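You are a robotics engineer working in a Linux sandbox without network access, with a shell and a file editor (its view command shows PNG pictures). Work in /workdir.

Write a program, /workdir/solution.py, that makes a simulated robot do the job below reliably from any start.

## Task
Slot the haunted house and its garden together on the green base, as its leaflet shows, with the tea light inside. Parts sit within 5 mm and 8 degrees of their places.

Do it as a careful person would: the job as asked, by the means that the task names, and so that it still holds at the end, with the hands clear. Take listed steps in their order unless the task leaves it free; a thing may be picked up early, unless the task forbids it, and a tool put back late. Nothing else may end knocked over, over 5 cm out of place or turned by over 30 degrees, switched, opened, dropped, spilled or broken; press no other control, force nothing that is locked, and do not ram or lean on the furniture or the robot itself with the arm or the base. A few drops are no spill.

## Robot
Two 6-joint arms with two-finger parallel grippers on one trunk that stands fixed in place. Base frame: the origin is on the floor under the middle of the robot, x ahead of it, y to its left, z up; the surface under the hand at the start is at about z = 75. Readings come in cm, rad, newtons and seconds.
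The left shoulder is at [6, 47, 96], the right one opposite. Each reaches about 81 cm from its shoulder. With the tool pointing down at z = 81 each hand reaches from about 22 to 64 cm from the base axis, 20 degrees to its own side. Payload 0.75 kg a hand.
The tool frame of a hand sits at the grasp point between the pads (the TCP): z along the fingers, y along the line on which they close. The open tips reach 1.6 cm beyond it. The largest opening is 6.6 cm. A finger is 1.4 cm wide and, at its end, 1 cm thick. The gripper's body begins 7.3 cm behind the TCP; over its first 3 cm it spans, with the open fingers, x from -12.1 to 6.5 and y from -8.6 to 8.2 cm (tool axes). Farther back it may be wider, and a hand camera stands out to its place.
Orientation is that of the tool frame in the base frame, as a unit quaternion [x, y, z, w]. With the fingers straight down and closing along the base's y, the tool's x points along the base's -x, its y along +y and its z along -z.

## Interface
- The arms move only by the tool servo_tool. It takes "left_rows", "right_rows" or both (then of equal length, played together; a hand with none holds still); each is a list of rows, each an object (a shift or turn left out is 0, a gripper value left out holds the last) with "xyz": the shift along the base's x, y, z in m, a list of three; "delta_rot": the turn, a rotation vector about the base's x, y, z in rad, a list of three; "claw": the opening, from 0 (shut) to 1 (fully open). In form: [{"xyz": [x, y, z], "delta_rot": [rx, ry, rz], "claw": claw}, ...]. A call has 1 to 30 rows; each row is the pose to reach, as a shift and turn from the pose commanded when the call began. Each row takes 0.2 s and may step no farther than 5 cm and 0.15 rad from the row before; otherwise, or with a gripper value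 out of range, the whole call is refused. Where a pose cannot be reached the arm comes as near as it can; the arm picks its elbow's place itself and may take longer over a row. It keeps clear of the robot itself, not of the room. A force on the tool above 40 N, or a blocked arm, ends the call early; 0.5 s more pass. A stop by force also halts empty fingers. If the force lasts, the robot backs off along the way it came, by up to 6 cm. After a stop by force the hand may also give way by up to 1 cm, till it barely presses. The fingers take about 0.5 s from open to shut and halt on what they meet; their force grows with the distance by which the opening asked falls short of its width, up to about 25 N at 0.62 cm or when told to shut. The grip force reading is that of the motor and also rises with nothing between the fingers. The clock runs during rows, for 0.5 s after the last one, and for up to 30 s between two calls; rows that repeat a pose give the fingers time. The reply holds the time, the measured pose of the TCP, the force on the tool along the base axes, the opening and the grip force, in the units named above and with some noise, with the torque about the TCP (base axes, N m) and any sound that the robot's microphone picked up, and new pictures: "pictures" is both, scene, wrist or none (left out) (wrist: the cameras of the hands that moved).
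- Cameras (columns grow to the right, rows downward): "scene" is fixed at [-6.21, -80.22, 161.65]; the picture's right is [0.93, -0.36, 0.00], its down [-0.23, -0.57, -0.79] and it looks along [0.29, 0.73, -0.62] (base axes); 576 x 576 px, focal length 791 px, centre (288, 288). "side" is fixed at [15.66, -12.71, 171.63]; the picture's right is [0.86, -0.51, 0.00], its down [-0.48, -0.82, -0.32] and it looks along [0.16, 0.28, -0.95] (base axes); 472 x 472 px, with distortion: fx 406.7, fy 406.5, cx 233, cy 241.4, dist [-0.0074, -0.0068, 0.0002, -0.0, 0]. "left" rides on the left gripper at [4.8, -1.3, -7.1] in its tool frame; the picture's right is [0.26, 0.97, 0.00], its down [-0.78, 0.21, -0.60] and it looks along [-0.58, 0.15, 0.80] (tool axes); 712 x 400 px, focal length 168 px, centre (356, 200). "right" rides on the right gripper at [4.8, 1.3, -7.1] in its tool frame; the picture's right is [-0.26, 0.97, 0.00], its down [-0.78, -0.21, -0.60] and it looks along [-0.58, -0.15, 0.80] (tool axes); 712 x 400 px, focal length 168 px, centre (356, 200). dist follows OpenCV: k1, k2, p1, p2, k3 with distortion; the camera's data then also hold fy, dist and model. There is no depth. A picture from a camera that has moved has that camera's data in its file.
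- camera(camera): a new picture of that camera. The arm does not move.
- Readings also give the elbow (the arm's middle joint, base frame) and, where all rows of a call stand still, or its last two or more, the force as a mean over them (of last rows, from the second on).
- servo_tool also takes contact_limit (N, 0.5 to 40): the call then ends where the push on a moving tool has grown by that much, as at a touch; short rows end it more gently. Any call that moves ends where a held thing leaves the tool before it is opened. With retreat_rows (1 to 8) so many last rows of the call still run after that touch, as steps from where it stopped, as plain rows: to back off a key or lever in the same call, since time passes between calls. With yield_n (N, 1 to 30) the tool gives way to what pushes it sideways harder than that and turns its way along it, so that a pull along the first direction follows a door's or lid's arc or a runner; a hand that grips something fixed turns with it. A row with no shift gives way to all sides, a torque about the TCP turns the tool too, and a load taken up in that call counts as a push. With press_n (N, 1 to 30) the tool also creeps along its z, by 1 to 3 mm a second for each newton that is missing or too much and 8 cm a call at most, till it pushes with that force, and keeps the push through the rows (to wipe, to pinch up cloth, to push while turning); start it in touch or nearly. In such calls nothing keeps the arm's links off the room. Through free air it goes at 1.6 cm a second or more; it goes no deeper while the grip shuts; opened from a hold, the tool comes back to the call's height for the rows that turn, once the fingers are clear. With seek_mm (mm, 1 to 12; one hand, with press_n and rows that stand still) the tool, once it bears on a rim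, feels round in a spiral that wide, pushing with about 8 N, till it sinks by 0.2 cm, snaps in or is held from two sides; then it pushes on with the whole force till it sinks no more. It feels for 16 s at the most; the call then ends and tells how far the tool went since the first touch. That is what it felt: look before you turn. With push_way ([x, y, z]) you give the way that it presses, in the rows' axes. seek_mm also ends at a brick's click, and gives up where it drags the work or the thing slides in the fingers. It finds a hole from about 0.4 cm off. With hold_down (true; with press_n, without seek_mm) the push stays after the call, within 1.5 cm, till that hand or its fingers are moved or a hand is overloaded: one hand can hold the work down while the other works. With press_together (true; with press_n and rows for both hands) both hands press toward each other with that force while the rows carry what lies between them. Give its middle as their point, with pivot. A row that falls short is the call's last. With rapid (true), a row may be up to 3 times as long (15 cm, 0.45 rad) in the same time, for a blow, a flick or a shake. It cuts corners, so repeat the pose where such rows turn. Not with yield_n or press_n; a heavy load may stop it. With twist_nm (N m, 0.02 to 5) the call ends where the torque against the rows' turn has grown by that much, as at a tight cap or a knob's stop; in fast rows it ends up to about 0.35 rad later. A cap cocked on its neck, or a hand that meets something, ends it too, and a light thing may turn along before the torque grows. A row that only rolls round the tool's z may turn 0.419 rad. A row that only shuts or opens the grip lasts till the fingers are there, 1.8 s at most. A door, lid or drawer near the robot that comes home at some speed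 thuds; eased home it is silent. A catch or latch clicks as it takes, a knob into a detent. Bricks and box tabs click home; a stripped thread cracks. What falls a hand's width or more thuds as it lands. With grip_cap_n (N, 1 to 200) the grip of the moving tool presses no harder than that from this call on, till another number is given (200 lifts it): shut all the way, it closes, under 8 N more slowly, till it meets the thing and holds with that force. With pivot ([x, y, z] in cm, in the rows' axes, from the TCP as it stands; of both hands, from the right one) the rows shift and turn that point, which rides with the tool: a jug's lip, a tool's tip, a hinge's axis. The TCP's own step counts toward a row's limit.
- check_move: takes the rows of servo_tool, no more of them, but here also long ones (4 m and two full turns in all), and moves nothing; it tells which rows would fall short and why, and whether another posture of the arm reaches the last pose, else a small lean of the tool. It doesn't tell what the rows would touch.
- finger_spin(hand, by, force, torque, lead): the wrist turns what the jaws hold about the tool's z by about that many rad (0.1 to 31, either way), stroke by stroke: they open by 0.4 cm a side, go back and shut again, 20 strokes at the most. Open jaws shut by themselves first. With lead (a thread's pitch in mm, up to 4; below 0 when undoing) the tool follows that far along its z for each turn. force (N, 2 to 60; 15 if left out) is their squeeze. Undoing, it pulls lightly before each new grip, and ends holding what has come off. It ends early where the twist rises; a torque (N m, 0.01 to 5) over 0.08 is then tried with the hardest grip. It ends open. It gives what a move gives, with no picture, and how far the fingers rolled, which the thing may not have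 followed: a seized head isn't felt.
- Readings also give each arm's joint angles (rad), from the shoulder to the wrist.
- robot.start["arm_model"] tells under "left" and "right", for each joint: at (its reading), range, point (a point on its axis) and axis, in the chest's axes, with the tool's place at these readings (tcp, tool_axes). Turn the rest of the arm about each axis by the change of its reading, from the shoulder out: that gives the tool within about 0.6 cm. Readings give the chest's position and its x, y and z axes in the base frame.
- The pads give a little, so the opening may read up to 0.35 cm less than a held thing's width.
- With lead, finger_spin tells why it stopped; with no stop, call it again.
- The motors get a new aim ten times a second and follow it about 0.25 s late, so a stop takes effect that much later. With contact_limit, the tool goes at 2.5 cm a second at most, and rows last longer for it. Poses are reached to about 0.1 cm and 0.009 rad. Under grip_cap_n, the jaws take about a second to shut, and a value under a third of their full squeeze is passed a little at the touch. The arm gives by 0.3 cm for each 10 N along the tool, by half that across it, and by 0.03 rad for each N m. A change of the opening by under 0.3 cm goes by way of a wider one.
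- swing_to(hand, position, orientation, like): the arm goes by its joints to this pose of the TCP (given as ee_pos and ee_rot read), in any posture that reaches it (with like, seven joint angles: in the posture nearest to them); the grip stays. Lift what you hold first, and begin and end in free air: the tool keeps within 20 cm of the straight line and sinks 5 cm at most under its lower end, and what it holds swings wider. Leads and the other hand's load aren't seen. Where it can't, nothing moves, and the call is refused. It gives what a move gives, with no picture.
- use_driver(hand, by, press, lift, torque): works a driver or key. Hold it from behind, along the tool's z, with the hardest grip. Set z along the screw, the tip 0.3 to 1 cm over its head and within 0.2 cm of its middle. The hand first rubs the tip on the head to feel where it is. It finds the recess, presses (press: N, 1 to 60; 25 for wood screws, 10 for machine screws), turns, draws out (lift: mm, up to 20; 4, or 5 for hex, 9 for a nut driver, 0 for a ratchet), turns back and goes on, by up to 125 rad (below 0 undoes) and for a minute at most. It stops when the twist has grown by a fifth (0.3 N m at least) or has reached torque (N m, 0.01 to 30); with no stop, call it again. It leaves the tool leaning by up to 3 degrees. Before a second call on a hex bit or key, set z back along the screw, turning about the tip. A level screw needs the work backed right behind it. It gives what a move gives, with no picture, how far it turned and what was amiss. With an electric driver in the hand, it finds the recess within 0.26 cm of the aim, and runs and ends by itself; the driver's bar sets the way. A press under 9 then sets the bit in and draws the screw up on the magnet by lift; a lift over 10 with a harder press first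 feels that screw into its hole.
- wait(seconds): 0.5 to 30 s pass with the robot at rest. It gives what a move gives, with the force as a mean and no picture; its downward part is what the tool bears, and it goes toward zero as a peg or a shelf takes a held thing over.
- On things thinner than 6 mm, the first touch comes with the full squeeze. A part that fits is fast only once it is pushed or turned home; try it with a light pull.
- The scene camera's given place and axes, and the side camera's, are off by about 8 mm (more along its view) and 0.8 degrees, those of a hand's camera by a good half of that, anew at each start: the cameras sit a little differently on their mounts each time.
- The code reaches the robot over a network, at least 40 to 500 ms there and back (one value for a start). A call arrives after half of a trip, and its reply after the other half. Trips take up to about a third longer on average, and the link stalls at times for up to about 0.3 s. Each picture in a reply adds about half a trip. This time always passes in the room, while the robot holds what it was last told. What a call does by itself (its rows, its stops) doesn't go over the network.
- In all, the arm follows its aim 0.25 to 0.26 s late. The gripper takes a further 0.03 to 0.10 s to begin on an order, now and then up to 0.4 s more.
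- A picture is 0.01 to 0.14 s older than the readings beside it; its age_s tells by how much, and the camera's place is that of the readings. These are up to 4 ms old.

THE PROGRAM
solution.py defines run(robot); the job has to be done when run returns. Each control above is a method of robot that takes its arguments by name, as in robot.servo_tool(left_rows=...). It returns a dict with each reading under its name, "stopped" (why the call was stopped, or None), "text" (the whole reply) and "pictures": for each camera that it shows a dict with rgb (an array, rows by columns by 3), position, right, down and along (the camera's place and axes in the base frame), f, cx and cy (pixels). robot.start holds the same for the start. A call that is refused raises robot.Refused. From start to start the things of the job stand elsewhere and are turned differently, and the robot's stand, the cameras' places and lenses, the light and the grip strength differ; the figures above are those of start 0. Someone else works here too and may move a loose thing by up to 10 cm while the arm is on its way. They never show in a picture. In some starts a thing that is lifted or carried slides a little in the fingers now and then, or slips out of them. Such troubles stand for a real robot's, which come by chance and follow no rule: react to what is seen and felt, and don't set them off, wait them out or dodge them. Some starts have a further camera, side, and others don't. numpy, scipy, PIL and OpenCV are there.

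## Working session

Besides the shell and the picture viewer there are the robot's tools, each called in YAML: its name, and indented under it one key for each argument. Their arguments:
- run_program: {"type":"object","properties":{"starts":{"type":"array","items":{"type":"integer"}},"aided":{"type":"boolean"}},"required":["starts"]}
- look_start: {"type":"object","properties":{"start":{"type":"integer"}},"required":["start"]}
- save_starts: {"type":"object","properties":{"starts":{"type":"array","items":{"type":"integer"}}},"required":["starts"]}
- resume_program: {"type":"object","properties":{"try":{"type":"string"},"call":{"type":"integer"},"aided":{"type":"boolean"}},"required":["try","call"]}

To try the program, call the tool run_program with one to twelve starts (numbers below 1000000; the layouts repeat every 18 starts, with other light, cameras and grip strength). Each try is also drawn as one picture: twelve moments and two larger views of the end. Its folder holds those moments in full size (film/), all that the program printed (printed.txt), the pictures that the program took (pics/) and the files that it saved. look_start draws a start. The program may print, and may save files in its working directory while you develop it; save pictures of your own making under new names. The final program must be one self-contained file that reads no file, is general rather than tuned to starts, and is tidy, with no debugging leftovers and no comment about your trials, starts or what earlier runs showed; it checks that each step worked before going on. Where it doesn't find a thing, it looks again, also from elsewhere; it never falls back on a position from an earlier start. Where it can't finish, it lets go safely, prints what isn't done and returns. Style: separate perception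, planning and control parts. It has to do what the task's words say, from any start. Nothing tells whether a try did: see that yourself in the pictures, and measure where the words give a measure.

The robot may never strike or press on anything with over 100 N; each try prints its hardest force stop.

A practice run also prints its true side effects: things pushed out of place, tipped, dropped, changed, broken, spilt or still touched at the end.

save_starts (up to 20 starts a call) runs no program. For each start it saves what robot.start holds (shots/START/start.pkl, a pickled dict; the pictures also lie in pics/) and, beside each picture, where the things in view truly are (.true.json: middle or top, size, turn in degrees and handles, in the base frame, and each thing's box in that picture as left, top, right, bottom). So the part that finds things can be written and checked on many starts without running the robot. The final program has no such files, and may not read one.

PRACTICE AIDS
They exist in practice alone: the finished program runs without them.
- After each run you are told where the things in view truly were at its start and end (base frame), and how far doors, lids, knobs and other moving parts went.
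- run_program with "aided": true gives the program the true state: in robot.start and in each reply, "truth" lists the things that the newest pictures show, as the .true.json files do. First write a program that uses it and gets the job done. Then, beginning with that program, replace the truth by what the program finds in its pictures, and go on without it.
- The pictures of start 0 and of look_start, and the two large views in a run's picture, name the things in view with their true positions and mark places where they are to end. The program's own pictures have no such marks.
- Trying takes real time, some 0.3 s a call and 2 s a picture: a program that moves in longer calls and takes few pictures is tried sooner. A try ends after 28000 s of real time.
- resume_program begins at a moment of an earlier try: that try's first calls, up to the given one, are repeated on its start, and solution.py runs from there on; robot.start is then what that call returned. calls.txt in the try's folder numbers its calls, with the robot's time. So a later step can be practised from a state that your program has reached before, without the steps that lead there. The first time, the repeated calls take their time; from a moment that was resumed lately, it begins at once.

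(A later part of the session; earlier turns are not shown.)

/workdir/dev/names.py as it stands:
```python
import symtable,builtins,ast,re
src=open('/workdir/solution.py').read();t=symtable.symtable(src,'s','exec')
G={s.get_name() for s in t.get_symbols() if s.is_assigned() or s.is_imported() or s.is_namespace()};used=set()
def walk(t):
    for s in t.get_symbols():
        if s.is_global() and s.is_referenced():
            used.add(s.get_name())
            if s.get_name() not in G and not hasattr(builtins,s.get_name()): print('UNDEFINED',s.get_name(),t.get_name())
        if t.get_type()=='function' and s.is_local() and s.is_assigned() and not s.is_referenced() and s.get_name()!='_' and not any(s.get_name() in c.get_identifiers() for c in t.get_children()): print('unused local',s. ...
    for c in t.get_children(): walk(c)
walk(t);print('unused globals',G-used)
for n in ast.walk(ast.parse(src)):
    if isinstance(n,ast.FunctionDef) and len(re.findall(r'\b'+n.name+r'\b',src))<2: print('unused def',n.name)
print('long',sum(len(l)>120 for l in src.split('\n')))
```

```bash
cd /workdir && cp -r dev/src dev/bak/src17 && python3 dev/build.py && python3 dev/names.py; awk 'length>120{print FILENAME": "FNR": "length}' solution.py; cat dev/build.py; cat dev/src/m0_geometry.py
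```

```text
2769 lines {}
unused local swell lathe
unused local outline board
unused local lip slot_marks
unused local chest __init__
unused local frame scene
unused local draws likely_poses
unused local spot rolled
unused local tool add_arm
unused local tool tops
unused local limit grips
unused local twists grips
unused local half spare_slots
unused local lowest spare_slots
unused local obstacles spare_slots
unused local rests spare_ground
unused local finger_room spare_ground
unused local reply pictures
unused local origin _send
unused local hidden review
unused globals {'run', 'finger', 'FINGER_NECK', 'FINGER_TIP', 'FINGER', 'FINGER_ROOT'}
unused def __post_init__
unused def __bool__
long 0
"""build.py [dev] [only=a,b] [state=path]"""
import glob,sys,json
src=''.join(open(f).read() for f in sorted(glob.glob('/workdir/dev/src/m*.py')))
cfg=dict(a.split('=') for a in sys.argv[1:] if '=' in a)
if 'only' in cfg: cfg['only']=cfg['only'].split(',')
if 'dev' in sys.argv:
    src+=open('/workdir/dev/devblock.py').read().replace("json.load(open('/workdir/dev/cfg.json'))",repr(cfg)).replace("exec(open('/workdir/dev/hooks.py').read())",open('/workdir/dev/hooks.py').read())
compile(src,'solution.py','exec');open('/workdir/solution.py','w').write(src);print(len(src.split('\n')),'lines',cfg)
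"""Builds the haunted house kit on its green base, in the order of the leaflet.

The file has five parts: geometry, the models of kit and hands, perception, planning and control,
followed by the job that ties them together. Lengths are in cm, poses are 4 x 4 matrices and a
twist is a shift followed by a rotation vector.
"""

import contextlib
import copy
import functools
import itertools
from dataclasses import dataclass, replace

import cv2
import numpy as np
from scipy.ndimage import gaussian_filter, gaussian_filter1d
from scipy.optimize import linprog
from scipy.spatial import cKDTree
from scipy.spatial.transform import Rotation
from scipy.special import ndtr

# ==================================================================================================
# Geometry
# ==================================================================================================

UP = np.array([0.0, 0.0, 1.0])
CROSS = np.cross(np.eye(3), np.eye(3)[:, None]).reshape(3, 9)


def pose(x=0.0, y=0.0, z=0.0, yaw=0.0, pitch=0.0, roll=0.0):
    """A pose from a position and turns about z, the new y and the new x, in degrees."""
    result = np.eye(4)
    result[:3, 3] = x, y, z
    if yaw or pitch or roll:
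        result[:3, :3] = Rotation.from_euler("ZYX", [yaw, pitch, roll], degrees=True).as_matrix()
    return result


def from_twist(twist):
    result = np.eye(4)
    result[:3, :3] = cv2.Rodrigues(np.array(twist[3:], float))[0]
    result[:3, 3] = twist[:3]
    return result


def to_twist(motion):
    return np.r_[motion[:3, 3], Rotation.from_matrix(motion[:3, :3]).as_rotvec()]


def inverse(frame):
    result = np.eye(4)
    result[:3, :3] = frame[:3, :3].T
    result[:3, 3] = -frame[:3, :3].T @ frame[:3, 3]
    return result


def apply(frame, points):
    return np.asarray(points) @ frame[:3, :3].T + frame[:3, 3]


def moved(frame, shift):
    """The pose shifted along the base's axes."""
    result = frame.copy()
    result[:3, 3] += shift
    return result


def skew(vectors):
    """The matrices of the cross product with these vectors."""
    return (vectors @ CROSS).reshape(*np.shape(vectors), 3)


def adjoint(frame):
    """Carries a twist from the frame's own axes and origin to those of its parent."""
    turn = frame[:3, :3]
    return np.block([[turn, skew(frame[:3, 3]) @ turn], [np.zeros((3, 3)), turn]])


def unit(vectors):
    return vectors / (np.linalg.norm(vectors, axis=-1, keepdims=True) + 1e-12)


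def angle_between(first, second):
    """In degrees."""
    return float(np.degrees(np.arccos(np.clip(unit(first) @ unit(second), -1, 1))))


def spread(shift, turn):
    """The six deviations of a pose, from shifts in cm and turns in degrees (one or three each)."""
    return np.r_[np.broadcast_to(shift, 3), np.radians(np.broadcast_to(turn, 3))]


class Solid:
    """A rigid piece made of flat faces, each (corners, material, layer).

    Corners run counterclockwise as seen from outside. A higher layer is painted over a lower one.
    """

    def __init__(self, faces, convex=False):
        loops = [np.asarray(face[0], float) for face in faces]
        self.convex = convex
        self.corners = np.concatenate(loops)
        self.first = np.cumsum([0] + [len(loop) for loop in loops])
        self.material = np.array([face[1] for face in faces])
        self.layer = np.array([face[2] for face in faces])
        self.centre = np.array([loop.mean(0) for loop in loops])
        self.normal = unit(np.array([np.cross(loop, np.roll(loop, -1, 0)).sum(0) for loop in loops]))
        self.offset = (self.normal * self.centre).sum(1)
        self._sample_edges(loops)

    def _sample_edges(self, loops, pitch=0.25):
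        points, steps, owners = [], [], []
        for index, loop in enumerate(loops):
            for start, end in zip(loop, np.roll(loop, -1, 0)):
                count = max(1, round(np.linalg.norm(end - start) / pitch))
                points.append(start + np.outer((np.arange(count) + 0.5) / count, end - start))
                steps.append(np.tile((end - start) / count, (count, 1)))
                owners.append(np.full(count, index))
        self.edge_point, self.edge_step = np.concatenate(points), np.concatenate(steps)
        self.edge_face = np.concatenate(owners)

    def surface(self, pitch, margin=0.0):
        """Points spread over the faces, with the index of the face that shows at each."""
        points, owners = [np.zeros((0, 3))], [np.zeros(0, int)]
        for index, normal in enumerate(self.normal):
            loop = self.corners[self.first[index]:self.first[index + 1]]
            along = unit(loop[1] - loop[0])
            axes = np.array([along, np.cross(normal, along)])
            flat = ((loop - self.centre[index]) @ axes.T).astype(np.float32)
            grid = [np.arange(np.ceil(low / pitch), high / pitch) * pitch
                    for low, high in zip(flat.min(0), flat.max(0))]
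            inside = [spot for spot in itertools.product(*grid)
                      if cv2.pointPolygonTest(flat, tuple(map(float, spot)), True) >= margin]
            if inside:
                points.append(self.centre[index] + np.array(inside) @ axes)
                owners.append(np.full(len(inside), index))
        points, owners = np.concatenate(points), np.concatenate(owners)
        for index in np.flatnonzero(self.layer == DECAL_LAYER):
            loop = self.corners[self.first[index]:self.first[index + 1]]
            inward = np.cross(self.normal[index], np.roll(loop, -1, 0) - loop)
            within = (((points[:, None] - loop) * inward).sum(2) > 0).all(1)
            owners[within & (np.abs(points @ self.normal[index] - self.offset[index]) < 0.01)] = index
        return points, owners

    def distance(self, points):
        """A lower bound of the distance to a convex solid; negative inside it."""
        return (self.normal @ points.T - self.offset[:, None]).max(0)


SIDE_LAYER, CAP_LAYER, DECAL_LAYER = range(3)


def loft(rings, material, caps=None, decals=(), frame=np.eye(4), convex=True):
    """The solid through loops of equal length that run counterclockwise about its direction."""
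    rings = [apply(frame, ring) for ring in rings]
    faces = [([low[k - 1], low[k], high[k], high[k - 1]], material, SIDE_LAYER)
             for low, high in zip(rings, rings[1:]) for k in range(len(low))]
    caps = material if caps is None else caps
    faces += [(rings[0][::-1], caps, CAP_LAYER), (rings[-1], caps, CAP_LAYER)]
    faces += [(apply(frame, loop), paint, DECAL_LAYER) for loop, paint in decals]
    return Solid(faces, convex)


def level(outline, z):
    return np.c_[np.asarray(outline, float), np.full(len(outline), z)]


def rectangle(x0, x1, y0, y1):
    x0, x1 = sorted((x0, x1))
    y0, y1 = sorted((y0, y1))
    return np.array([(x0, y0), (x1, y0), (x1, y1), (x0, y1)], float)


def arc(x, y, radius, start=0.0, end=360.0, count=16):
    angles = np.radians(np.linspace(start, end, count, endpoint=end - start < 360))
    return np.c_[x + radius * np.cos(angles), y + radius * np.sin(angles)]


def box(x0, x1, y0, y1, z0, z1, material, frame=np.eye(4)):
    return loft([level(rectangle(x0, x1, y0, y1), z) for z in (z0, z1)], material, frame=frame)


def lathe(profile, material, count=16):
    """The solid of revolution about z through (radius, height) pairs."""
    swell = 1 / np.cos(np.pi / count / 1.5)
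    return loft([level(arc(0, 0, swell * radius, count=count), z) for radius, z in profile], material)
```

```bash
cd /workdir && cat dev/src/m1_models.py
```

```text
# ==================================================================================================
# Models of the kit and of the hands
# ==================================================================================================

TABLE_Z = 75.0
SIDES = ("left", "right")

# OPEN stands for whatever the models don't cover, HIDDEN for the robot's own bulk.
(OPEN, HIDDEN, FINGER, GREEN, SAND, SLOT, BURNT, RECESS, PINE, OAK, DOWEL, PURPLE, YELLOW, MOON, ORANGE,
 BARK, BLACK, GREY, WHITE, SLATE, FLAME, STEM, PAPER) = range(23)
COLOURS = np.array([
    (170, 165, 160), (70, 64, 58), (80, 72, 64), (150, 175, 96), (235, 212, 160), (42, 32, 22),
    (95, 65, 45), (84, 63, 49), (235, 192, 140), (190, 150, 102), (160, 128, 90), (145, 86, 134),
    (260, 196, 82), (290, 250, 112), (240, 122, 55), (145, 97, 63), (75, 62, 55), (152, 140, 130),
    (255, 235, 216), (70, 62, 58), (300, 240, 150), (120, 115, 45), (270, 250, 232)], np.float32)

PLY = 0.3
BOARD = 1.5
TAB_DEPTH = 1.0
MOUTH = 0.57
PLATE_AXES = np.array([[0, 0, 1, 0], [1, 0, 0, 0], [0, 1, 0, 0], [0, 0, 0, 1]], float)


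@dataclass
class Hold:
    """A place on a part for the finger tips, what they span there and how much it is shunned."""

    y: float
    z: float
    width: float = PLY
    cost: float = 0.0


@dataclass
class Shape:
    """What a thing looks like and how it may be held.

    A plate stands in its own y-z plane with its shoulders at z = 0. `pinches` are the holds for
    fingers that close along x, and `waists` those on the edges of a plate that has fallen flat.
    `foot` is the half width and the lowest z of what goes into a slot. `rests` are the ways in which
    it may lie on a level surface, as the turn about its y in degrees.
    """

    solids: list
    kind: str = "fixture"
    pinches: tuple = ()
    waists: tuple = ()
    foot: tuple = (0.0, 0.0)
    rests: tuple = (0,)

    @property
    def round(self):
        return self.kind in ("light", "pumpkin")

    def __post_init__(self):
        self.corners = np.concatenate([solid.corners for solid in self.solids])
        self.centre = (self.corners.min(0) + self.corners.max(0)) / 2
        points = np.concatenate([solid.edge_point for solid in self.solids] +
                                [solid.surface(0.5)[0] for solid in self.solids] + [self.corners])
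        self.points = points[np.unique(np.round(points / 0.3), axis=0, return_index=True)[1]]
        self.radius = np.linalg.norm(self.corners - self.centre, axis=1).max()

    def skin(self):
        """Samples of the surface as rows of point, normal, material and area; rare colours count more."""
        pitch, rows = self.radius / (5 if self.round else 11), []
        for solid in self.solids:
            points, faces = solid.surface(pitch, 0.02)
            rows.append(np.c_[points, solid.normal[faces], solid.material[faces],
                              np.full(len(faces), pitch ** 2)])
        rows = np.concatenate(rows)
        for material in np.unique(rows[:, 6]):
            rows[rows[:, 6] == material, 7] /= max(np.mean(rows[:, 6] == material), 0.03) ** 0.35
        return rows[rows[:, 6] != OPEN]


def resting(shape, tip, yaw=0.0):
    """The pose of a shape, tipped over by so many degrees, with its centre over the origin."""
    turn = pose(yaw=yaw, pitch=tip)
    x, y, _ = apply(turn, shape.centre)
    return moved(turn, [-x, -y, -apply(turn, shape.corners)[:, 2].min()])


def mirrored(*pieces):
    """The whole outline from the pieces of its right half, which run from bottom to top."""
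    half = np.concatenate([np.asarray(piece, float).reshape(-1, 2) for piece in pieces])
    return np.r_[half, (half * [-1, 1])[::-1][half[::-1, 0] > 1e-6]]


def tab(half_width, middle=0.0):
    """The outline of a chamfered tab; of one in the middle, only the right half."""
    right = np.array([(half_width - 0.15, -TAB_DEPTH), (half_width, -0.75), (half_width, 0)])
    return np.r_[right[::-1] * [-1, 1], right] + [middle, 0] if middle else right


def window(middle, half_width, bottom, top):
    return np.r_[[(middle - half_width, bottom), (middle + half_width, bottom)],
                 arc(middle, top - half_width, half_width, 0, 180, 7)]


def plywood(outline, paint, decals=(), frame=np.eye(4)):
    """A plate cut from plywood, painted alike on both faces and burnt at the edges."""
    both = [(level(loop, PLY / 2), colour) for loop, colour in decals]
    both += [(level(loop, -PLY / 2)[::-1], colour) for loop, colour in decals]
    return loft([level(outline, z) for z in (-PLY / 2, PLY / 2)], BURNT, paint, both,
                frame @ PLATE_AXES, convex=False)


def plate(outline, paint, decals, pinches, waists=()):
    """A flat part, with the (y, z, cost) of its pinches and the (z, width) of its waists."""
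    lowest = outline[:, 1].min()
    foot = np.abs(outline[outline[:, 1] < lowest + 0.5, 0]).max(), lowest
    return Shape([plywood(outline, paint, decals)], "plate",
                 tuple(Hold(y, z, PLY, cost) for y, z, cost in pinches),
                 tuple(Hold(0, z, width) for z, width in waists), foot, (90, 0))


def plates():
    """The flat parts of the kit. A pinch high over a narrow tab is shunned, as it can lever the tab fast."""
    gable = [(5.2, 0), (5.2, 6.2), (4.42, 6.83), (4.19, 6.3), (4.19, 3.1), (3.81, 3.1), (3.81, 6.3),
             (3.58, 6.85), (3.58, 7.51), (0, 10.4)]
    gable_pinches = ((0, 8.2, 0), (1.6, 7.2, 1), (-1.6, 7.2, 1))
    pickets = [[(y + 0.35, 2.1), (y + 0.35, 2.55), (y, 3.0), (y - 0.35, 2.55), (y - 0.35, 2.1)]
               for y in (3.85, 2.75, 1.65, 0.55)]
    both = (-1, 1)
    return {
        "rear wall": plate(
            mirrored(tab(2.2), gable), PURPLE,
            [(window(1.72 * s, 0.82, 2.58, 5.4), YELLOW) for s in both],
            gable_pinches),
        "door wall": plate(
            mirrored(tab(0.8, 2.4), gable), PURPLE,
            [(window(2.52 * s, 0.62, 2.16, 4.62), YELLOW) for s in both] +
            [(window(0, 1.12, 0.04, 4.05), ORANGE), (arc(0, 7.0, 1.12), YELLOW)],
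            gable_pinches),
        "side wall": plate(
            mirrored([(2.78, 0), (3.01, 0.55), (3.01, 3.1), (3.39, 3.1), (3.39, 0.55), (3.62, 0),
                      (4.4, 0), (4.4, 6.6)]), PURPLE,
            [(window(1.1 * s, 0.68, 2.17, 5.05), YELLOW) for s in both], ((0, 4.7, 0),)),
        "fence": plate(
            mirrored(tab(2.8), [(4.2, 0)], *pickets), WHITE,
            [(rectangle(1.1 * k - 0.2, 1.1 * k + 0.2, 0.75, 1.6), OPEN) for k in range(-3, 4)],
            ((0, 1.2, 0), (2.2, 1.7, 1), (-2.2, 1.7, 1))),
        "moon": plate(
            mirrored(tab(1.0), [(1.5, 0), (0.38, 0.8)], arc(0, 8.8, 2.31, -80.5, 90, 14)), MOON,
            [(mirrored([(1.48, 0), (0.38, 0.8)]), BLACK), (rectangle(-0.38, 0.38, 0.8, 6.5), BLACK)],
            ((0, 2.7, 0), (0, 3.6, 0.5), (0, 8.6, 12)), ((8.8, 4.6), (5.2, 0.76), (3.2, 0.76))),
        "forked tree": plate(
            mirrored(tab(1.2), [(1.7, 0), (0.85, 0.8), (0.8, 4.42), (2.0, 6.3), (3.05, 7.25),
                                (2.8, 7.6), (2.1, 7.0), (2.03, 8.25), (2.8, 9.25), (2.55, 9.5),
                                (1.97, 8.95), (1.87, 9.8), (1.32, 9.8), (1.6, 6.85), (0.45, 5.15),
                                (0.19, 4.8), (0.19, 2.2)]), BARK, [],
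            ((0, 3.4, 0), (1.75, 6.3, 5), (-1.75, 6.3, 5)), ((3.5, 1.6), (2.2, 1.65))),
        "tall tree": plate(
            mirrored([(0.19, 2.2), (0.19, 0.55), (0.42, 0), (1.7, 0), (0.84, 0.85), (0.7, 5.58),
                      (2.45, 6.7), (2.9, 8.8), (2.38, 8.92), (2.03, 7.05), (0.52, 6.08),
                      (0.1, 10.8)]), BARK, [],
            ((0, 7.4, 0), (0, 9.0, 1), (2.2, 6.8, 1.5), (-2.2, 6.8, 1.5)), ((4.6, 1.45), (3.3, 1.55))),
        "ghost": plate(
            mirrored(tab(1.4), [(2.0, 0), (1.6, 2.22), (2.2, 3.2)], arc(0, 4.2, 1.41, -23, 90, 7)),
            WHITE, [(arc(0, 3.5, 0.3, count=8), BLACK)] +
            [(arc(0.5 * s, 4.45, 0.24, count=8), BLACK) for s in both], ((0, 3.6, 0),), ((4.3, 2.8), (2.1, 3.3))),
        "gate": plate(
            mirrored(tab(1.64), [(2.2, 0)], arc(0, 2.4, 2.21, 0, 90, 7)), ORANGE,
            [(rectangle(0.7 * k - 0.12, 0.7 * k + 0.12, 0.6, top), BLACK)
             for k, top in zip(range(-2, 3), (3.15, 3.65, 3.8, 3.65, 3.15))],
            ((0, 2.9, 0), (0, 3.3, 0.7)), ((2.0, 4.4),)),
        "gravestone": plate(
            mirrored(tab(0.8), [(1.4, 0)], arc(0, 2.4, 1.41, 0, 90, 6)), GREY,
            [(rectangle(-0.15, 0.15, 1.15, 3.0), BLACK), (rectangle(-0.7, 0.7, 2.15, 2.45), BLACK)],
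            ((0, 2.0, 0),), ((2.0, 2.8),)),
        "bat": plate(
            mirrored([(0.19, 0.78), (0.19, 0.35), (0.38, 0), (0.62, 0), (0.68, 1.3), (1.3, 1.68),
                      (1.9, 1.45), (2.25, 2.0), (2.9, 2.02), (2.45, 3.27), (1.5, 3.0), (0.6, 2.48),
                      (0.5, 3.2), (0.2, 2.8)]), BLACK, [],
            ((0, 2.05, 0), (1.4, 1.7, 1), (-1.4, 1.7, 1)), ((0.75, 1.3),)),
    }


RIDGE = 0.386
CREST = 1.8
EAVES = 4.89


def roof():
    """Two slabs, a keel and a notched crest. The ridge runs along y, with the origin under it."""
    slabs = [loft([level([(0, 0), (6.05, -EAVES), (6.24, -4.656), (0, RIDGE)], z) for z in (-4.6, 4.6)],
                  SLATE, BURNT, frame=pose(yaw=yaw) @ PLATE_AXES) for yaw in (90, -90)]
    keel = loft([level(rectangle(-0.85, 0.85, -y, y), z) for y, z in ((2.4, -1.75), (2.95, -0.7))], DOWEL)
    crest = plywood(mirrored([(3.2, -0.1), (3.2, CREST), (0.42, CREST), (0.19, CREST - 0.55),
                              (0.19, CREST - 1.0)]), ORANGE, frame=pose(z=RIDGE))
    return Shape(slabs + [keel, crest], "roof", (Hold(0, RIDGE + 0.35),))


def tea_light():
    """Where the fingers find no room beside its body, they take it by its plastic flame."""
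    return Shape([lathe([(1.88, 0), (1.88, 1.68)], WHITE, 24),
                  lathe([(0.25, 1.95), (0.42, 2.55), (0.3, 3.15), (0.06, 3.8)], FLAME, 8)],
                 "light", (Hold(0, 1.3, 3.8), Hold(0, 1.6, 3.8, 1.0), Hold(0, 2.65, 0.8, 2.5)), rests=(0, 90, 132))


PEG = 0.8


def pumpkin():
    """The origin is where the peg leaves the body."""
    return Shape([lathe([(0.5, 0), (1.15, 0.3), (1.38, 0.95), (1.32, 1.5), (1.02, 2.05)], ORANGE),
                  lathe([(0.16, -PEG), (0.29, -0.6), (0.29, 0.02)], OAK, 8),
                  lathe([(0.2, 2.03), (0.17, 2.8)], STEM, 8)],
                 "pumpkin", (Hold(0, 1.1, 2.76),), foot=(0.29, -PEG), rests=(0, 48, 110, 138))


def board(half_x, half_y, paint, sides, decals):
    """A slab with its origin in the middle of its top."""
    outline = rectangle(-half_x, half_x, -half_y, half_y)
    return Shape([loft([level(outline, z) for z in (-BOARD, 0)], sides, paint,
                       [(level(loop, 0), colour) for loop, colour in decals])])


def slot_marks(slots, width):
    """The dark openings of slots, each given as (x, y, half the length of the tab that it takes)."""
    lip = width / 2 - 0.12
    return [(rectangle(x - width / 2, x + width / 2, y - half - lip, y + half + lip), SLOT)
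            for x, y, half in slots]


SLOTS = {
    "base": ((6.4, -10.3, 1.0), (6.2, 0, 2.2), (4.3, 10, 1.2), (1.0, -10.3, 1.4), (-0.2, 2.4, 0.8),
             (-0.2, -2.4, 0.8), (-2.8, 10, 0.8), (-7.4, 7.8, 2.8), (-7.4, -7.8, 2.8), (-7.4, 0, 1.64)),
    "wall rack": ((10.5, 0, 2.2), (6.3, 2.4, 0.8), (6.3, -2.4, 0.8), (2.1, 0, 4.4), (-2.1, 0, 4.4),
                  (-6.3, 0, 2.8), (-10.5, 0, 2.8)),
    "garden rack": ((8.8, 0, 1.0), (4.6, 4.2, 1.2), (4.6, -4.4, 1.7), (0.4, 4.2, 1.64), (0.4, -4.0, 1.4),
                    (-3.8, 4.2, 0.8), (-3.8, -3.8, 0.68)),
}
HOLES = {"base": ((-3.9, 4.2), (-3.9, -5.2)), "wall rack": (), "garden rack": ((-8.6, 3.0), (-8.6, -3.0))}
RECESS_DEPTH = 0.4
LEAFLET_LEAN = 31.0


def fixtures():
    holes = {name: [(arc(x, y, 0.46 if name == "base" else 0.34, count=10), SLOT) for x, y in spots]
             for name, spots in HOLES.items()}
    path = [([(-8.95, -1.9), (-0.33, -0.97), (-0.33, 0.97), (-8.95, 1.9)], SAND)]
    recess = [(arc(3, 0, 2.03, count=24), RECESS)]
    return {
        "base": board(8.97, 13.47, GREEN, SLOT,
                      path + recess + holes["base"] + slot_marks(SLOTS["base"], MOUTH)),
        "wall rack": board(12.55, 6.0, OAK, DOWEL, slot_marks(SLOTS["wall rack"], 0.36)),
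        "garden rack": board(10.8, 8.0, PINE, DOWEL,
                             holes["garden rack"] + slot_marks(SLOTS["garden rack"], 0.36)),
        "leaflet": Shape([box(0, 0.3, -21.4, 21.4, 0, 31.2, PAPER, pose(pitch=LEAFLET_LEAN))]),
    }


def kit():
    """The shape of every thing by its name."""
    shapes = {**fixtures(), **plates(), "roof": roof(), "tea light": tea_light(), "pumpkin": pumpkin()}
    for name in ("side wall", "fence", "pumpkin"):
        shapes["first " + name] = shapes["second " + name] = shapes.pop(name)
    return shapes


SHAPES = kit()


def tipped(name, frame):
    """Whether a part in this pose leans too far to be gripped as one that stands."""
    return angle_between(frame[:3, 2], UP) > (22 if SHAPES[name].kind == "plate" else 45)


def fallen(name, frame):
    """Whether a part in this pose is a tipped plate."""
    return SHAPES[name].kind == "plate" and tipped(name, frame)


def propped(name, frame):
    """Whether a part in this pose is a fallen plate that does not lie flat."""
    return fallen(name, frame) and abs(frame[2, 0]) < 0.96


def edgewise(name, grip):
    """Whether a grip, the tool's pose in a part's frame, is one on the edges of a plate."""
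    return SHAPES[name].kind == "plate" and abs(grip[1, 1]) > 0.7


# The rack in which each plate comes, and its place there.
RACKED = {
    "rear wall": ("wall rack", pose(10.5, 0)),
    "door wall": ("wall rack", pose(6.3, 0)),
    "first side wall": ("wall rack", pose(2.1, 0, -TAB_DEPTH)),
    "second side wall": ("wall rack", pose(-2.1, 0, -TAB_DEPTH)),
    "first fence": ("wall rack", pose(-6.3, 0)),
    "second fence": ("wall rack", pose(-10.5, 0)),
    "moon": ("garden rack", pose(8.8, 0)),
    "forked tree": ("garden rack", pose(4.6, 4.2)),
    "tall tree": ("garden rack", pose(4.6, -4.4, -TAB_DEPTH)),
    "gate": ("garden rack", pose(0.4, 4.2)),
    "ghost": ("garden rack", pose(0.4, -4.0)),
    "gravestone": ("garden rack", pose(-3.8, 4.2)),
    "bat": ("garden rack", pose(-3.8, -3.8, -0.9)),
}

# The steps of the leaflet: each part with its place on the base, whose x points to its rear.
STEPS = {
    "tea light": pose(3, 0, -RECESS_DEPTH),
    "door wall": pose(-0.2, 0),
    "rear wall": pose(6.2, 0),
    "first side wall": pose(3, -4, yaw=90),
    "second side wall": pose(3, 4, yaw=90),
    "roof": pose(3, 0, 10.4, yaw=90),
    "bat": pose(3, 0, 10.4 + RIDGE + CREST - 1.78),
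    "forked tree": pose(4.3, 10),
    "tall tree": pose(4.3, 10, yaw=90),
    "gravestone": pose(-2.8, 10),
    "ghost": pose(1.0, -10.3),
    "moon": pose(6.4, -10.3),
    "first pumpkin": pose(-3.9, 4.2),
    "second pumpkin": pose(-3.9, -5.2),
    "gate": pose(-7.4, 0),
    "first fence": pose(-7.4, -7.8),
    "second fence": pose(-7.4, 7.8),
}

# The parts that are set on another part, and those that have to wait for another one.
SUPPORT = {"bat": "roof", "tall tree": "forked tree"}
NEEDS = {**dict(zip(list(STEPS)[1:7], STEPS)), **SUPPORT}

# The heights over its place at which a part enters what guides it, if not the length of a tab.
ENTRIES = {"tea light": (RECESS_DEPTH,), "first side wall": (6.85, 3.75), "second side wall": (6.85, 3.75),
           "roof": (1.8,), "bat": (1.78,), "tall tree": (5.3, 2.95),
           "first pumpkin": (PEG,), "second pumpkin": (PEG,)}

# The hand, in its tool frame. A finger is given by rows of z, its two x and its inner and outer y.
MAX_GAP = 6.6
TIP = np.array([0.35, 0.0, 1.63])
FINGER_TIP = ((-1.5, -1.233, 1.47, 0.3, 1.5), (1.63, -0.138, 0.837, 0.0, 0.194))
FINGER_NECK = ((-5.5, -2.8, 3.3, 0.1, 2.75), (-1.5, -1.28, 1.55, 0.25, 1.56))
FINGER_ROOT = ((-7.3, -2.4, 2.6, 0.2, 2.9), (-5.5, -2.8, 3.3, 0.1, 2.75))


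def finger(rows, sign, material):
    return loft([level(rectangle(x0, x1, sign * y0, sign * y1), z) for z, x0, x1, y0, y1 in rows], material)


FINGERS = {sign: (finger(FINGER_TIP, sign, FINGER), finger(FINGER_NECK, sign, HIDDEN),
                  finger(FINGER_ROOT, sign, HIDDEN)) for sign in (-1, 1)}
PALM = (box(-3.6, 3.6, -8.4, 8.4, -10.9, -7.3, HIDDEN),
        box(-12.1, -3.6, -4.5, 4.5, -15.0, -9.5, HIDDEN),
        box(-3.6, 3.6, -3.6, 3.6, -23.0, -10.9, HIDDEN))
CAMERA_HOUSING = {"left": box(3.0, 6.5, -3.2, 0.2, -9.8, -6.9, HIDDEN),
                  "right": box(3.0, 6.5, -0.2, 3.2, -9.8, -6.9, HIDDEN)}
CAMERA_MOUNT = {"left": from_twist([4.8, -1.3, -7.1, -0.5440, -0.4188, 1.2640]),
                "right": from_twist([4.8, 1.3, -7.1, -0.4489, -0.5823, 1.7595])}
FOREARM = box(-3.5, 3.5, -3.5, 3.5, -3.0, 33.0, HIDDEN)
STAND = box(-20.0, 17.7, -62.0, 62.0, 60.0, 83.7, OPEN)
ARM_FOOT = (lathe([(10.0, -13.0), (10.0, -7.6), (5.3, -3.4)], HIDDEN), lathe([(5.5, -8.0), (5.0, 4.0)], HIDDEN))


def finger_solids(gap):
    """The pieces of both fingers with their poses in the tool frame."""
    return [(solid, pose(y=sign * gap / 2)) for sign in (-1, 1) for solid in FINGERS[sign]]


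def hand_solids(side, gap):
    return finger_solids(gap) + [(solid, np.eye(4)) for solid in (*PALM, CAMERA_HOUSING[side])]


class Chain:
    """The kinematics of one arm, whose last three axes meet in the wrist."""

    JOINTS = [0, 1, 3, 4, 5, 6]

    def __init__(self, model, chest):
        self.home = np.array(model["at"])[self.JOINTS]
        self.limits = np.array(model["range"])[self.JOINTS]
        self.point = np.array(model["point"])[self.JOINTS] + chest
        self.axis = unit(np.array(model["axis"])[self.JOINTS])
        self.tool = pose(*(np.array(model["tcp"]) + chest))
        self.tool[:3, :3] = Rotation.from_matrix(np.array(model["tool_axes"]).T).as_matrix()
        self.shoulder, self.elbow, self.wrist = self.point[[1, 2, 4]]

    def links(self, joints):
        """How far each link has moved from its pose in the model."""
        motion, result = np.eye(4), []
        for axis, point, angle in zip(self.axis, self.point, joints - self.home):
            turn = from_twist(np.r_[0, 0, 0, axis * angle])
            turn[:3, 3] = point - turn[:3, :3] @ point
            motion = motion @ turn
            result.append(motion)
        return result

    def forward(self, joints):
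        return self.links(joints)[-1] @ self.tool

    def twists(self, joints):
        """The twist of the tool, about the base's origin, for a turn of each joint."""
        links = np.array(self.links(joints))
        axes = np.einsum("jab,jb->ja", links[:, :3, :3], self.axis)
        points = np.einsum("jab,jb->ja", links[:, :3, :3], self.point) + links[:, :3, 3]
        return np.r_[np.cross(points, axes).T, axes.T]

    def swung(self, joints, height):
        """The joints after the shoulder alone has raised the tool by this height."""
        shoulder = self.twists(joints)[:, 1]
        rise = (shoulder[:3] + np.cross(shoulder[3:], self.forward(joints)[:3, 3]))[2]
        return joints + np.eye(6)[1] * height / rise

    def forearm(self, joints):
        """A frame at the elbow whose z points to the wrist."""
        along = unit(self.wrist - self.elbow)
        frame = pose(*self.elbow)
        frame[:3, :3] = np.c_[self.axis[2], np.cross(along, self.axis[2]), along]
        return self.links(joints)[2] @ frame

    def _turn_onto(self, joint, start, end):
        axis = self.axis[joint]
        return np.arctan2(axis @ skew(start) @ end, start @ end - (axis @ start) * (axis @ end))

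    def _turn(self, joint, angle):
        return cv2.Rodrigues(self.axis[joint] * angle)[0]

    def _wrapped(self, joint, change):
        return (self.home[joint] + change + np.pi) % (2 * np.pi) - np.pi

    def solve(self, tool):
        """The joints for a tool pose, elbow up and wrist bent down; None where it is too far."""
        motion = tool @ inverse(self.tool)
        reach = apply(motion, self.wrist) - self.shoulder
        upper, lower = self.elbow - self.shoulder, self.wrist - self.elbow
        cosine = (reach @ reach - upper @ upper - lower @ lower) / (
            2 * np.linalg.norm(upper) * np.linalg.norm(lower))
        if abs(cosine) >= 1:
            return None
        waist = self._turn_onto(0, skew(self.axis[1]) @ UP, reach)
        elbow = np.arccos(cosine) - self._turn_onto(2, upper, lower)
        turn = self._turn(0, waist)
        lift = self._turn_onto(1, upper + self._turn(2, elbow) @ lower, turn.T @ reach)
        rest = (turn @ self._turn(1, lift) @ self._turn(2, elbow)).T @ motion[:3, :3]
        aim = rest @ self.axis[5]
        pitch = np.arccos(np.clip(aim @ self.axis[3], -1, 1)) - self.home[4]
        roll = self._turn_onto(3, self._turn(4, pitch) @ self.axis[5], aim)
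        rest = (self._turn(3, roll) @ self._turn(4, pitch)).T @ rest
        spin = self._turn_onto(5, self.axis[4], rest @ self.axis[4])
        changes = waist, lift, elbow, roll, pitch, spin
        return np.array([self._wrapped(joint, change) for joint, change in enumerate(changes)])
```

```bash
cd /workdir && sed -n 1,400p dev/src/m2_perception.py
```

```text
# ==================================================================================================
# Perception
# ==================================================================================================

JOINT_OFFSET = np.radians([0.6, 0.6, 0.6, 1.6, 1.6, 4.5])
JOINT_DRIFT = 0.0015
MOUNT_ERROR = spread((0.3, 0.3, 0.6), 0.4)
IN_SLOT = spread((0.02, 0.05, 0.04), (0.5, 1.2, 0.5))
SEATED = spread(0.06, 0.8)
JOSTLED = spread((0.03, 0.1, 0.02), (0.3, 1.5, 0.3))
NEAR = 0.4


def eye(side):
    return side + " eye"


def tone(rgb, black=12):
    """Log brightness and two log colour ratios; differences near the black level count little."""
    logs = np.log(np.maximum(rgb, 0) + black)
    return np.stack([logs.mean(-1), logs[..., 0] - logs[..., 1], logs[..., 2] - logs[..., 1]], -1)


def shaded(materials, rise):
    """The colours of materials on faces whose normals have this upward part."""
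    return COLOURS[materials] * (0.62 + 0.38 * np.maximum(rise, -0.2))[..., None]


def lens_of(picture):
    return (float(picture["f"]), np.array([picture["cx"], picture["cy"]]) - 0.5,
            np.array(picture["rgb"].shape[1::-1]))


def blur_of(rgb):
    """The width in pixels of a sharp edge in this picture, as the search for edges will see it."""
    fine, coarse = (np.hypot(*np.gradient(cv2.GaussianBlur(rgb.mean(2), (0, 0), width))) for width in (0.6, 2))
    ridges = (coarse > np.percentile(coarse, 97)) & (fine >= 0.9 * cv2.dilate(fine, np.ones((3, 3))))
    ratio = np.percentile(fine[ridges] / coarse[ridges], 30)
    return float(np.clip(np.sqrt((4 - 0.6 ** 2) / max(ratio ** 2 - 1, 1)), 0.7, 1.4))


class View:
    """The picture of one hand's camera, or a planned one, with the readings that belong to it."""

    def __init__(self, world, side, picture=None):
        self.side, self.joints, self.gaps = side, dict(world.joints), dict(world.gaps)
        self.focal, self.middle, self.size = world.lens[side]
        self.rgb = None if picture is None else world.balanced(side, picture["rgb"].astype(np.float32))
        self.blur = 1.0 if picture is None else blur_of(self.rgb)

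    def project(self, points):
        return points[..., :2] / np.maximum(points[..., 2:], NEAR) * self.focal + self.middle

    def holds(self, pixels, margin=0):
        return ((pixels >= margin) & (pixels <= self.size - 1 - margin)).all(-1)

    def sample(self, pixels):
        pixels = pixels.astype(np.float32)
        return cv2.remap(self.rgb, pixels[..., 0], pixels[..., 1], cv2.INTER_LINEAR,
                         borderMode=cv2.BORDER_REPLICATE)


class World:
    """A Kalman filter over the poses of all things, the arms' joint errors and the camera mounts.

    Each thing has a pose in its parent: the table (None), another thing or a hand.
    """

    def __init__(self, start):
        chest = np.round(start["chest position"])
        self.chains = {side: Chain(start["arm_model"][side], chest) for side in SIDES}
        self.lens = {side: lens_of(start["pictures"][side]) for side in SIDES}
        self.joints, self.gaps, self.seen_at = {}, {}, {}
        self.parent, self.local, self.gain = {}, {}, {}
        self.offset = {side: np.zeros(6) for side in SIDES}
        self.drift = {side: np.zeros(6) for side in SIDES}
        names = [*SIDES, *(side + " drift" for side in SIDES), *map(eye, SIDES), *SHAPES]
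        self.index = {name: slice(6 * k, 6 * k + 6) for k, name in enumerate(names)}
        self.cov = np.zeros((6 * len(names), 6 * len(names)))
        for side in SIDES:
            self.loosen(side, JOINT_OFFSET)
            self.loosen(side + " drift", np.full(6, JOINT_DRIFT))
            self.put(eye(side), side, CAMERA_MOUNT[side], MOUNT_ERROR)
        self.read(start)

    def copy(self):
        twin = copy.copy(self)
        for name in ("parent", "local", "index", "offset", "drift", "cov", "joints", "gaps"):
            setattr(twin, name, getattr(self, name).copy())
        return twin

    def adopt(self, twin):
        self.__dict__.update(twin.__dict__)

    def read(self, reply):
        for side in SIDES:
            self.joints[side] = np.array(reply[side + "_joint angles"])[Chain.JOINTS]
            self.gaps[side] = reply[side + "_finger_gap"]

    def balanced(self, side, rgb):
        """A picture with its camera's exposure and cast taken out, as judged by the base's green."""
        pixels = rgb[::3, ::3].reshape(-1, 3)
        red, green, blue = pixels.T
        lawn = pixels[(green > 70) & (green > 1.06 * red) & (green > 1.45 * blue) & (green < 2.4 * blue)]
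        if len(lawn) > 400:
            gain = COLOURS[GREEN] / np.median(lawn, axis=0)
            self.gain[side] = 0.6 * self.gain.get(side, gain) + 0.4 * gain
        return rgb * self.gain.get(side, np.float32(1))

    def things(self):
        return [name for name in SHAPES if name in self.local]

    def held(self, side):
        return next((name for name in self.things() if self.parent[name] == side), None)

    def supposing(self, side, joints):
        """A copy of the world in which an arm has truly got to these joints."""
        twin = self.copy()
        twin.joints[side] = joints - self.error(side)
        return twin

    def put(self, name, parent, local, doubt, about=np.eye(4)):
        """Sets a pose afresh, with deviations along the axes of the frame `about` in the thing."""
        self.parent[name], self.local[name] = parent, local
        self.cov[self.index[name], :] = self.cov[:, self.index[name]] = 0
        self.loosen(name, doubt, about)

    def loosen(self, name, doubt, about=np.eye(4)):
        carry = adjoint(about)
        self.cov[self.index[name], self.index[name]] += carry @ np.diag(doubt ** 2) @ carry.T

    def attach(self, name, parent):
        """Gives a thing another parent and leaves it where it is."""
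        rows, span = self.relative_rows(name, parent), self.index[name]
        self.parent[name], self.local[name] = parent, self.within(name, parent)
        self.cov[span, :] = rows @ self.cov
        self.cov[:, span] = self.cov @ rows.T

    def swap(self, first, second):
        """Exchanges the names of two things that are alike."""
        for table in (self.parent, self.local, self.index):
            table[first], table[second] = table[second], table[first]

    def centre(self, name):
        return apply(self.frame(name), SHAPES[name].centre)

    def forget(self, name):
        self.local.pop(name, None)
        self.parent.pop(name, None)

    def age(self):
        """Lets the part of the joint errors that depends on posture fade with the arms' travel."""
        for side in SIDES:
            travel = np.abs(self.joints[side] - self.seen_at.get(side, self.joints[side]))
            keep = np.exp(-travel.max() / 0.4) * np.where(travel > 0, 0.93, 0.99)
            rows = self.index[side + " drift"]
            self.drift[side] = self.drift[side] * keep
            self.cov[rows, :] *= keep[:, None]
            self.cov[:, rows] *= keep
            self.loosen(side + " drift", JOINT_DRIFT * np.sqrt(1 - keep ** 2))
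            self.seen_at[side] = self.joints[side]

    def error(self, side):
        """What has to be added to an arm's joint readings."""
        return self.offset[side] + self.drift[side]

    def true_joints(self, side, view=None):
        return (view or self).joints[side] + self.error(side)

    def frame(self, name, view=None):
        """The pose in the base frame, now or at the time of a view."""
        if name is None:
            return np.eye(4)
        if name in SIDES:
            return self.chains[name].forward(self.true_joints(name, view))
        return self.frame(self.parent[name], view) @ self.local[name]

    def within(self, name, other, view=None):
        return inverse(self.frame(other, view)) @ self.frame(name, view)

    def _twist_rows(self, name, view):
        rows = np.zeros((6, len(self.cov)))
        while name is not None and name not in SIDES:
            rows[:, self.index[name]] = adjoint(self.frame(name, view))
            name = self.parent[name]
        if name is not None:
            twists = self.chains[name].twists(self.true_joints(name, view))
            rows[:, self.index[name]] = rows[:, self.index[name + " drift"]] = twists
        return rows

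    def relative_rows(self, name, other, view=None):
        """How the state moves a thing, in its own frame, as seen from another."""
        rows = self._twist_rows(name, view) - self._twist_rows(other, view)
        return adjoint(inverse(self.frame(name, view))) @ rows

    def nudge(self, change):
        for side in SIDES:
            self.offset[side] = self.offset[side] + change[self.index[side]]
            self.drift[side] = self.drift[side] + change[self.index[side + " drift"]]
        for name in self.local:
            self.local[name] = self.local[name] @ from_twist(change[self.index[name]])

    def absorb(self, rows, twist, information):
        """Takes in a fitted relative twist, which already honours the prior, and its information."""
        gain = self.cov @ rows.T
        prior = rows @ gain + 1e-12 * np.eye(6)
        self.nudge(gain @ np.linalg.solve(prior, twist))
        self.cov = self.cov - gain @ np.linalg.solve(np.eye(6) + information @ prior, information) @ gain.T
        self.cov = (self.cov + self.cov.T) / 2

    def solids(self, name, view=None):
        """The solids of a thing or of a hand's fingers, with their poses in its frame."""
        if name in SIDES:
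            return finger_solids((view or self).gaps[name])
        return [(solid, np.eye(4)) for solid in SHAPES[name].solids]

    def scene(self, view):
        """All that the camera of a view may see, as (name, solid, pose in the base frame)."""
        items = [(None, STAND, np.eye(4))]
        for name in [*self.things(), *SIDES]:
            frame = self.frame(name, view)
            items += [(name, solid, frame @ local) for solid, local in self.solids(name, view)]
        for side in SIDES:
            if side != view.side:
                frame = self.frame(side, view)
                items += [(side, solid, frame) for solid in (*PALM, CAMERA_HOUSING[side])]
                items.append((side, FOREARM, self.chains[side].forearm(self.true_joints(side, view))))
        return items


def clipped(loop):
    """The part of a polygon, in a camera's frame, that lies in front of the camera."""
    kept = []
    for start, end in zip(np.roll(loop, 1, 0), loop):
        if (start[2] > NEAR) != (end[2] > NEAR):
            kept.append(start + (end - start) * (NEAR - start[2]) / (end[2] - start[2]))
        if end[2] > NEAR:
            kept.append(end)
    return np.array(kept)


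def render(view, camera, items, pixels, fineness=3):
    """For each pixel: the index of the item that shows there (or -1), its material, rise and depth."""
    item_at, material = np.full(len(pixels), -1), np.full(len(pixels), OPEN)
    rise, depth = np.ones(len(pixels)), np.full(len(pixels), np.inf)
    rays = np.c_[(pixels - view.middle) / view.focal, np.ones(len(pixels))]
    to_camera = inverse(camera)
    for index, (_, solid, frame) in enumerate(items):
        relative = to_camera @ frame
        corners = apply(relative, solid.corners)
        if corners[:, 2].max() <= NEAR:
            continue
        whole, flat = corners[:, 2].min() > NEAR, view.project(corners)
        chosen = np.arange(len(pixels))
        if whole:
            (left, top), (right, bottom) = flat.min(0), flat.max(0)
            chosen = np.flatnonzero((pixels[:, 0] >= left) & (pixels[:, 0] <= right) &
                                    (pixels[:, 1] >= top) & (pixels[:, 1] <= bottom))
        if not len(chosen):
            continue
        origin = pixels[chosen].min(0) - 1
        cells = np.round((pixels[chosen] - origin) * fineness).astype(int)
        canvas = np.zeros(cells.max(0)[::-1] + 2, np.uint8)
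        lens = inverse(relative)[:3, 3]
        height = solid.normal @ lens - solid.offset
        order = np.lexsort((-np.linalg.norm(solid.centre - lens, axis=1) * (solid.layer == SIDE_LAYER),
                            solid.layer))
        for face in order[height[order] > 0]:
            span = slice(solid.first[face], solid.first[face + 1])
            loop = flat[span] if whole else clipped(corners[span])
            if len(loop):
                loop = loop if whole else view.project(loop)
                cv2.fillPoly(canvas, [np.round((loop - origin) * fineness * 8).astype(np.int32)],
                             int(face) + 1, shift=3)
        faces = canvas[cells[:, 1], cells[:, 0]].astype(int) - 1
        chosen, faces = chosen[faces >= 0], faces[faces >= 0]
        slope = -((solid.normal @ relative[:3, :3].T)[faces] * rays[chosen]).sum(1)
        distance = np.clip(height[faces] / np.maximum(slope, 1e-6), corners[:, 2].min(), corners[:, 2].max())
        nearer = distance < depth[chosen]
        chosen, faces = chosen[nearer], faces[nearer]
        depth[chosen], item_at[chosen], material[chosen] = distance[nearer], index, solid.material[faces]
        rise[chosen] = (solid.normal @ frame[2, :3])[faces]
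    return item_at, material, rise, depth


@dataclass
class Edges:
    """Points on the visible edges of one thing, and the colours expected on their two sides."""

    pixel: np.ndarray
    normal: np.ndarray
    rows: np.ndarray
    weight: np.ndarray
    colour: np.ndarray
    known: np.ndarray


PROBES = np.array([-3.4, -2.6, -1.85, -1.1, -0.4, 0.4, 1.1, 1.85, 2.6, 3.4])
BORDERS = (PROBES[1:] + PROBES[:-1]) / 2
INSIDE = len(PROBES) // 2 - 1


def blurred_edges(colour, blur):
    """From the colours at the probes: where an edge shows through the blur, its contrast, and the
    shares that the probes have in the colours to its two sides."""
    offsets, steps = np.linspace(-1, 1, 21), np.diff(colour, axis=1)
    slope = np.exp(-0.5 * ((offsets[:, None] - BORDERS) / blur) ** 2) @ steps
    peak = np.linalg.norm(slope, axis=2).argmax(1)
    steepest = slope[np.arange(len(peak)), peak]
    contrast = np.linalg.norm(steepest, axis=1)
    contrast *= (abs(offsets[peak]) < 0.95) & ((steepest * steps[:, INSIDE]).sum(1) > 0.45 * contrast ** 2)
    flanks = offsets[peak, None, None] + [[-1.5], [1.5]]
    return offsets[peak], contrast, np.diff(ndtr((np.r_[-99, BORDERS, 99] - flanks) / blur))


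def visible_edges(world, view, name):
    """Where the model expects clear edges of a thing; `rows` tells how its twist shifts each."""
    items, camera = world.scene(view), world.frame(eye(view.side), view)
    to_camera, pieces = inverse(camera), []
    for index, (owner, solid, frame) in enumerate(items):
        if owner == name and solid.material[0] != HIDDEN:
            relative = to_camera @ frame
            facing = solid.normal @ inverse(relative)[:3, 3] > solid.offset
            chosen = facing[solid.edge_face] & (solid.material[solid.edge_face] != OPEN)
            pieces.append(np.c_[apply(relative, solid.edge_point[chosen]),
                                solid.edge_step[chosen] @ relative[:3, :3].T,
                                solid.material[solid.edge_face[chosen]], np.full(chosen.sum(), index)])
    table = np.concatenate(pieces)
    table = table[(table[:, 2] > 1.5) & view.holds(view.project(table[:, :3]), 5)]
    point, step, (own_material, own_item) = table[:, :3], table[:, 3:6], table[:, 6:].T
    pixel = view.project(point)
    run = view.project(point + step / 2) - view.project(point - step / 2)
    normal = unit(np.c_[-run[:, 1], run[:, 0]])
    probes = pixel[:, None] + PROBES[:, None] * normal[:, None]
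    item, material, rise, _ = (found.reshape(-1, len(PROBES))
                               for found in render(view, camera, items, probes.reshape(-1, 2)))
    material = np.where(material == PAPER, OPEN, material) if name != "leaflet" else material
    colour = shaded(material, rise)
    bias, contrast, blend = blurred_edges(colour, view.blur)
    good = ((item[:, INSIDE] == own_item) & (material[:, INSIDE] == own_material) & (contrast > 22) &
            (material[:, INSIDE] != material[:, INSIDE + 1]) & (material[:, 1:-1] != HIDDEN).all(1))
    pull = np.c_[normal * view.focal, -(normal * (pixel - view.middle)).sum(1)] / point[:, 2:]
    to_thing = inverse(world.frame(name, view)) @ camera
    pull = pull @ to_thing[:3, :3].T
    rows = np.c_[pull, np.cross(apply(to_thing, point), pull)]
    weight = np.minimum(np.linalg.norm(run, axis=1) / 3, 2) * np.clip(contrast / 80, 0.3, 1)
    known = (blend * (material != OPEN)[:, None]).sum(2) > 0.7
    return Edges(*(column[good] for column in (
        pixel + bias[:, None] * normal, normal, rows, weight, blend @ colour, known)))


TONE_ERROR = np.array([0.36, 0.14, 0.165])


def edge_candidates(view, edges, reach, most=4):
    """The offsets along each normal at which the picture has an edge, and how well each fits."""
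    offsets = np.arange(-2 * reach - 5, 2 * reach + 6) / 2
    line = edges.pixel[:, None] + offsets[:, None] * edges.normal[:, None]
    along = (edges.normal[:, ::-1] * [1, -1])[:, None]
    profile = sum(view.sample(line + shift * along) for shift in (-0.8, 0, 0.8)) / 3
    slope = 2 * np.linalg.norm(gaussian_filter1d(profile, 1.2, axis=1, order=1), axis=2)
    before, at, after = slope[:, 3:-5], slope[:, 4:-4], slope[:, 5:-3]
    tones = tone(gaussian_filter1d(profile, 0.8, axis=1), 30)
    misfit = np.stack([tones[:, 1:-7], tones[:, 7:-1]], 2) - tone(edges.colour, 30)[:, None]
    cost = (((misfit / TONE_ERROR) ** 2).sum(3) * edges.known[:, None]).sum(2) / 2
    step_cost = (((misfit[:, :, 0] - misfit[:, :, 1]) / TONE_ERROR) ** 2).sum(2)
    cost += np.where(edges.known.all(1)[:, None], step_cost / 2, cost + 0.5)
    brightness = (profile[:, 4:-4].mean(2) + 40) / 140
    fit = np.exp(-cost / 2) * np.clip((at / brightness - 5) / 14, 0, 1) * ((at > before) & (at >= after))
    place = offsets[4:-4] + 0.25 * (before - after) / np.minimum(before - 2 * at + after, -1e-6)
    best = np.argsort(-fit, axis=1)[:, :most]
    return np.take_along_axis(place, best, 1), np.take_along_axis(fit, best, 1)


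EDGE_NOISE = 0.55
CLUTTER = 0.06
CLEAR = 0.62
INDEPENDENT_EDGES = 45
MODEL_ERROR = np.diag(spread(0.012, 0.05) ** 2)


def fit_twist(edges, places, fits, prior, start, explore):
    """The twist that lays the edges on most of their candidates, by soft matching.

    `places` count from the twist zero. With `explore`, it sets out from many draws of the prior.
    Returns the twist, its information, how well each edge is matched and the log likelihood.
    """
    rows, weight = edges.rows, edges.weight * min(1.0, INDEPENDENT_EDGES / edges.weight.sum())
    squares = (rows[:, :, None] * rows[:, None]).reshape(len(rows), 36)
    stiffness = np.linalg.inv(prior)
    twists, widths = start[None], [1.0, 0.7, EDGE_NOISE, EDGE_NOISE, EDGE_NOISE]
    if explore:
        draws = np.random.default_rng(0).standard_normal((explore, 6)) @ np.linalg.cholesky(prior).T
        twists, widths = np.r_[twists, draws], [3.0, 2.2, 1.5] + widths
    for width in widths:
        pull = fits * np.exp(-0.5 * ((places - (twists @ rows.T)[..., None]) / width) ** 2)
        total = pull.sum(2) + CLUTTER
        match = 1 - CLUTTER / total
```

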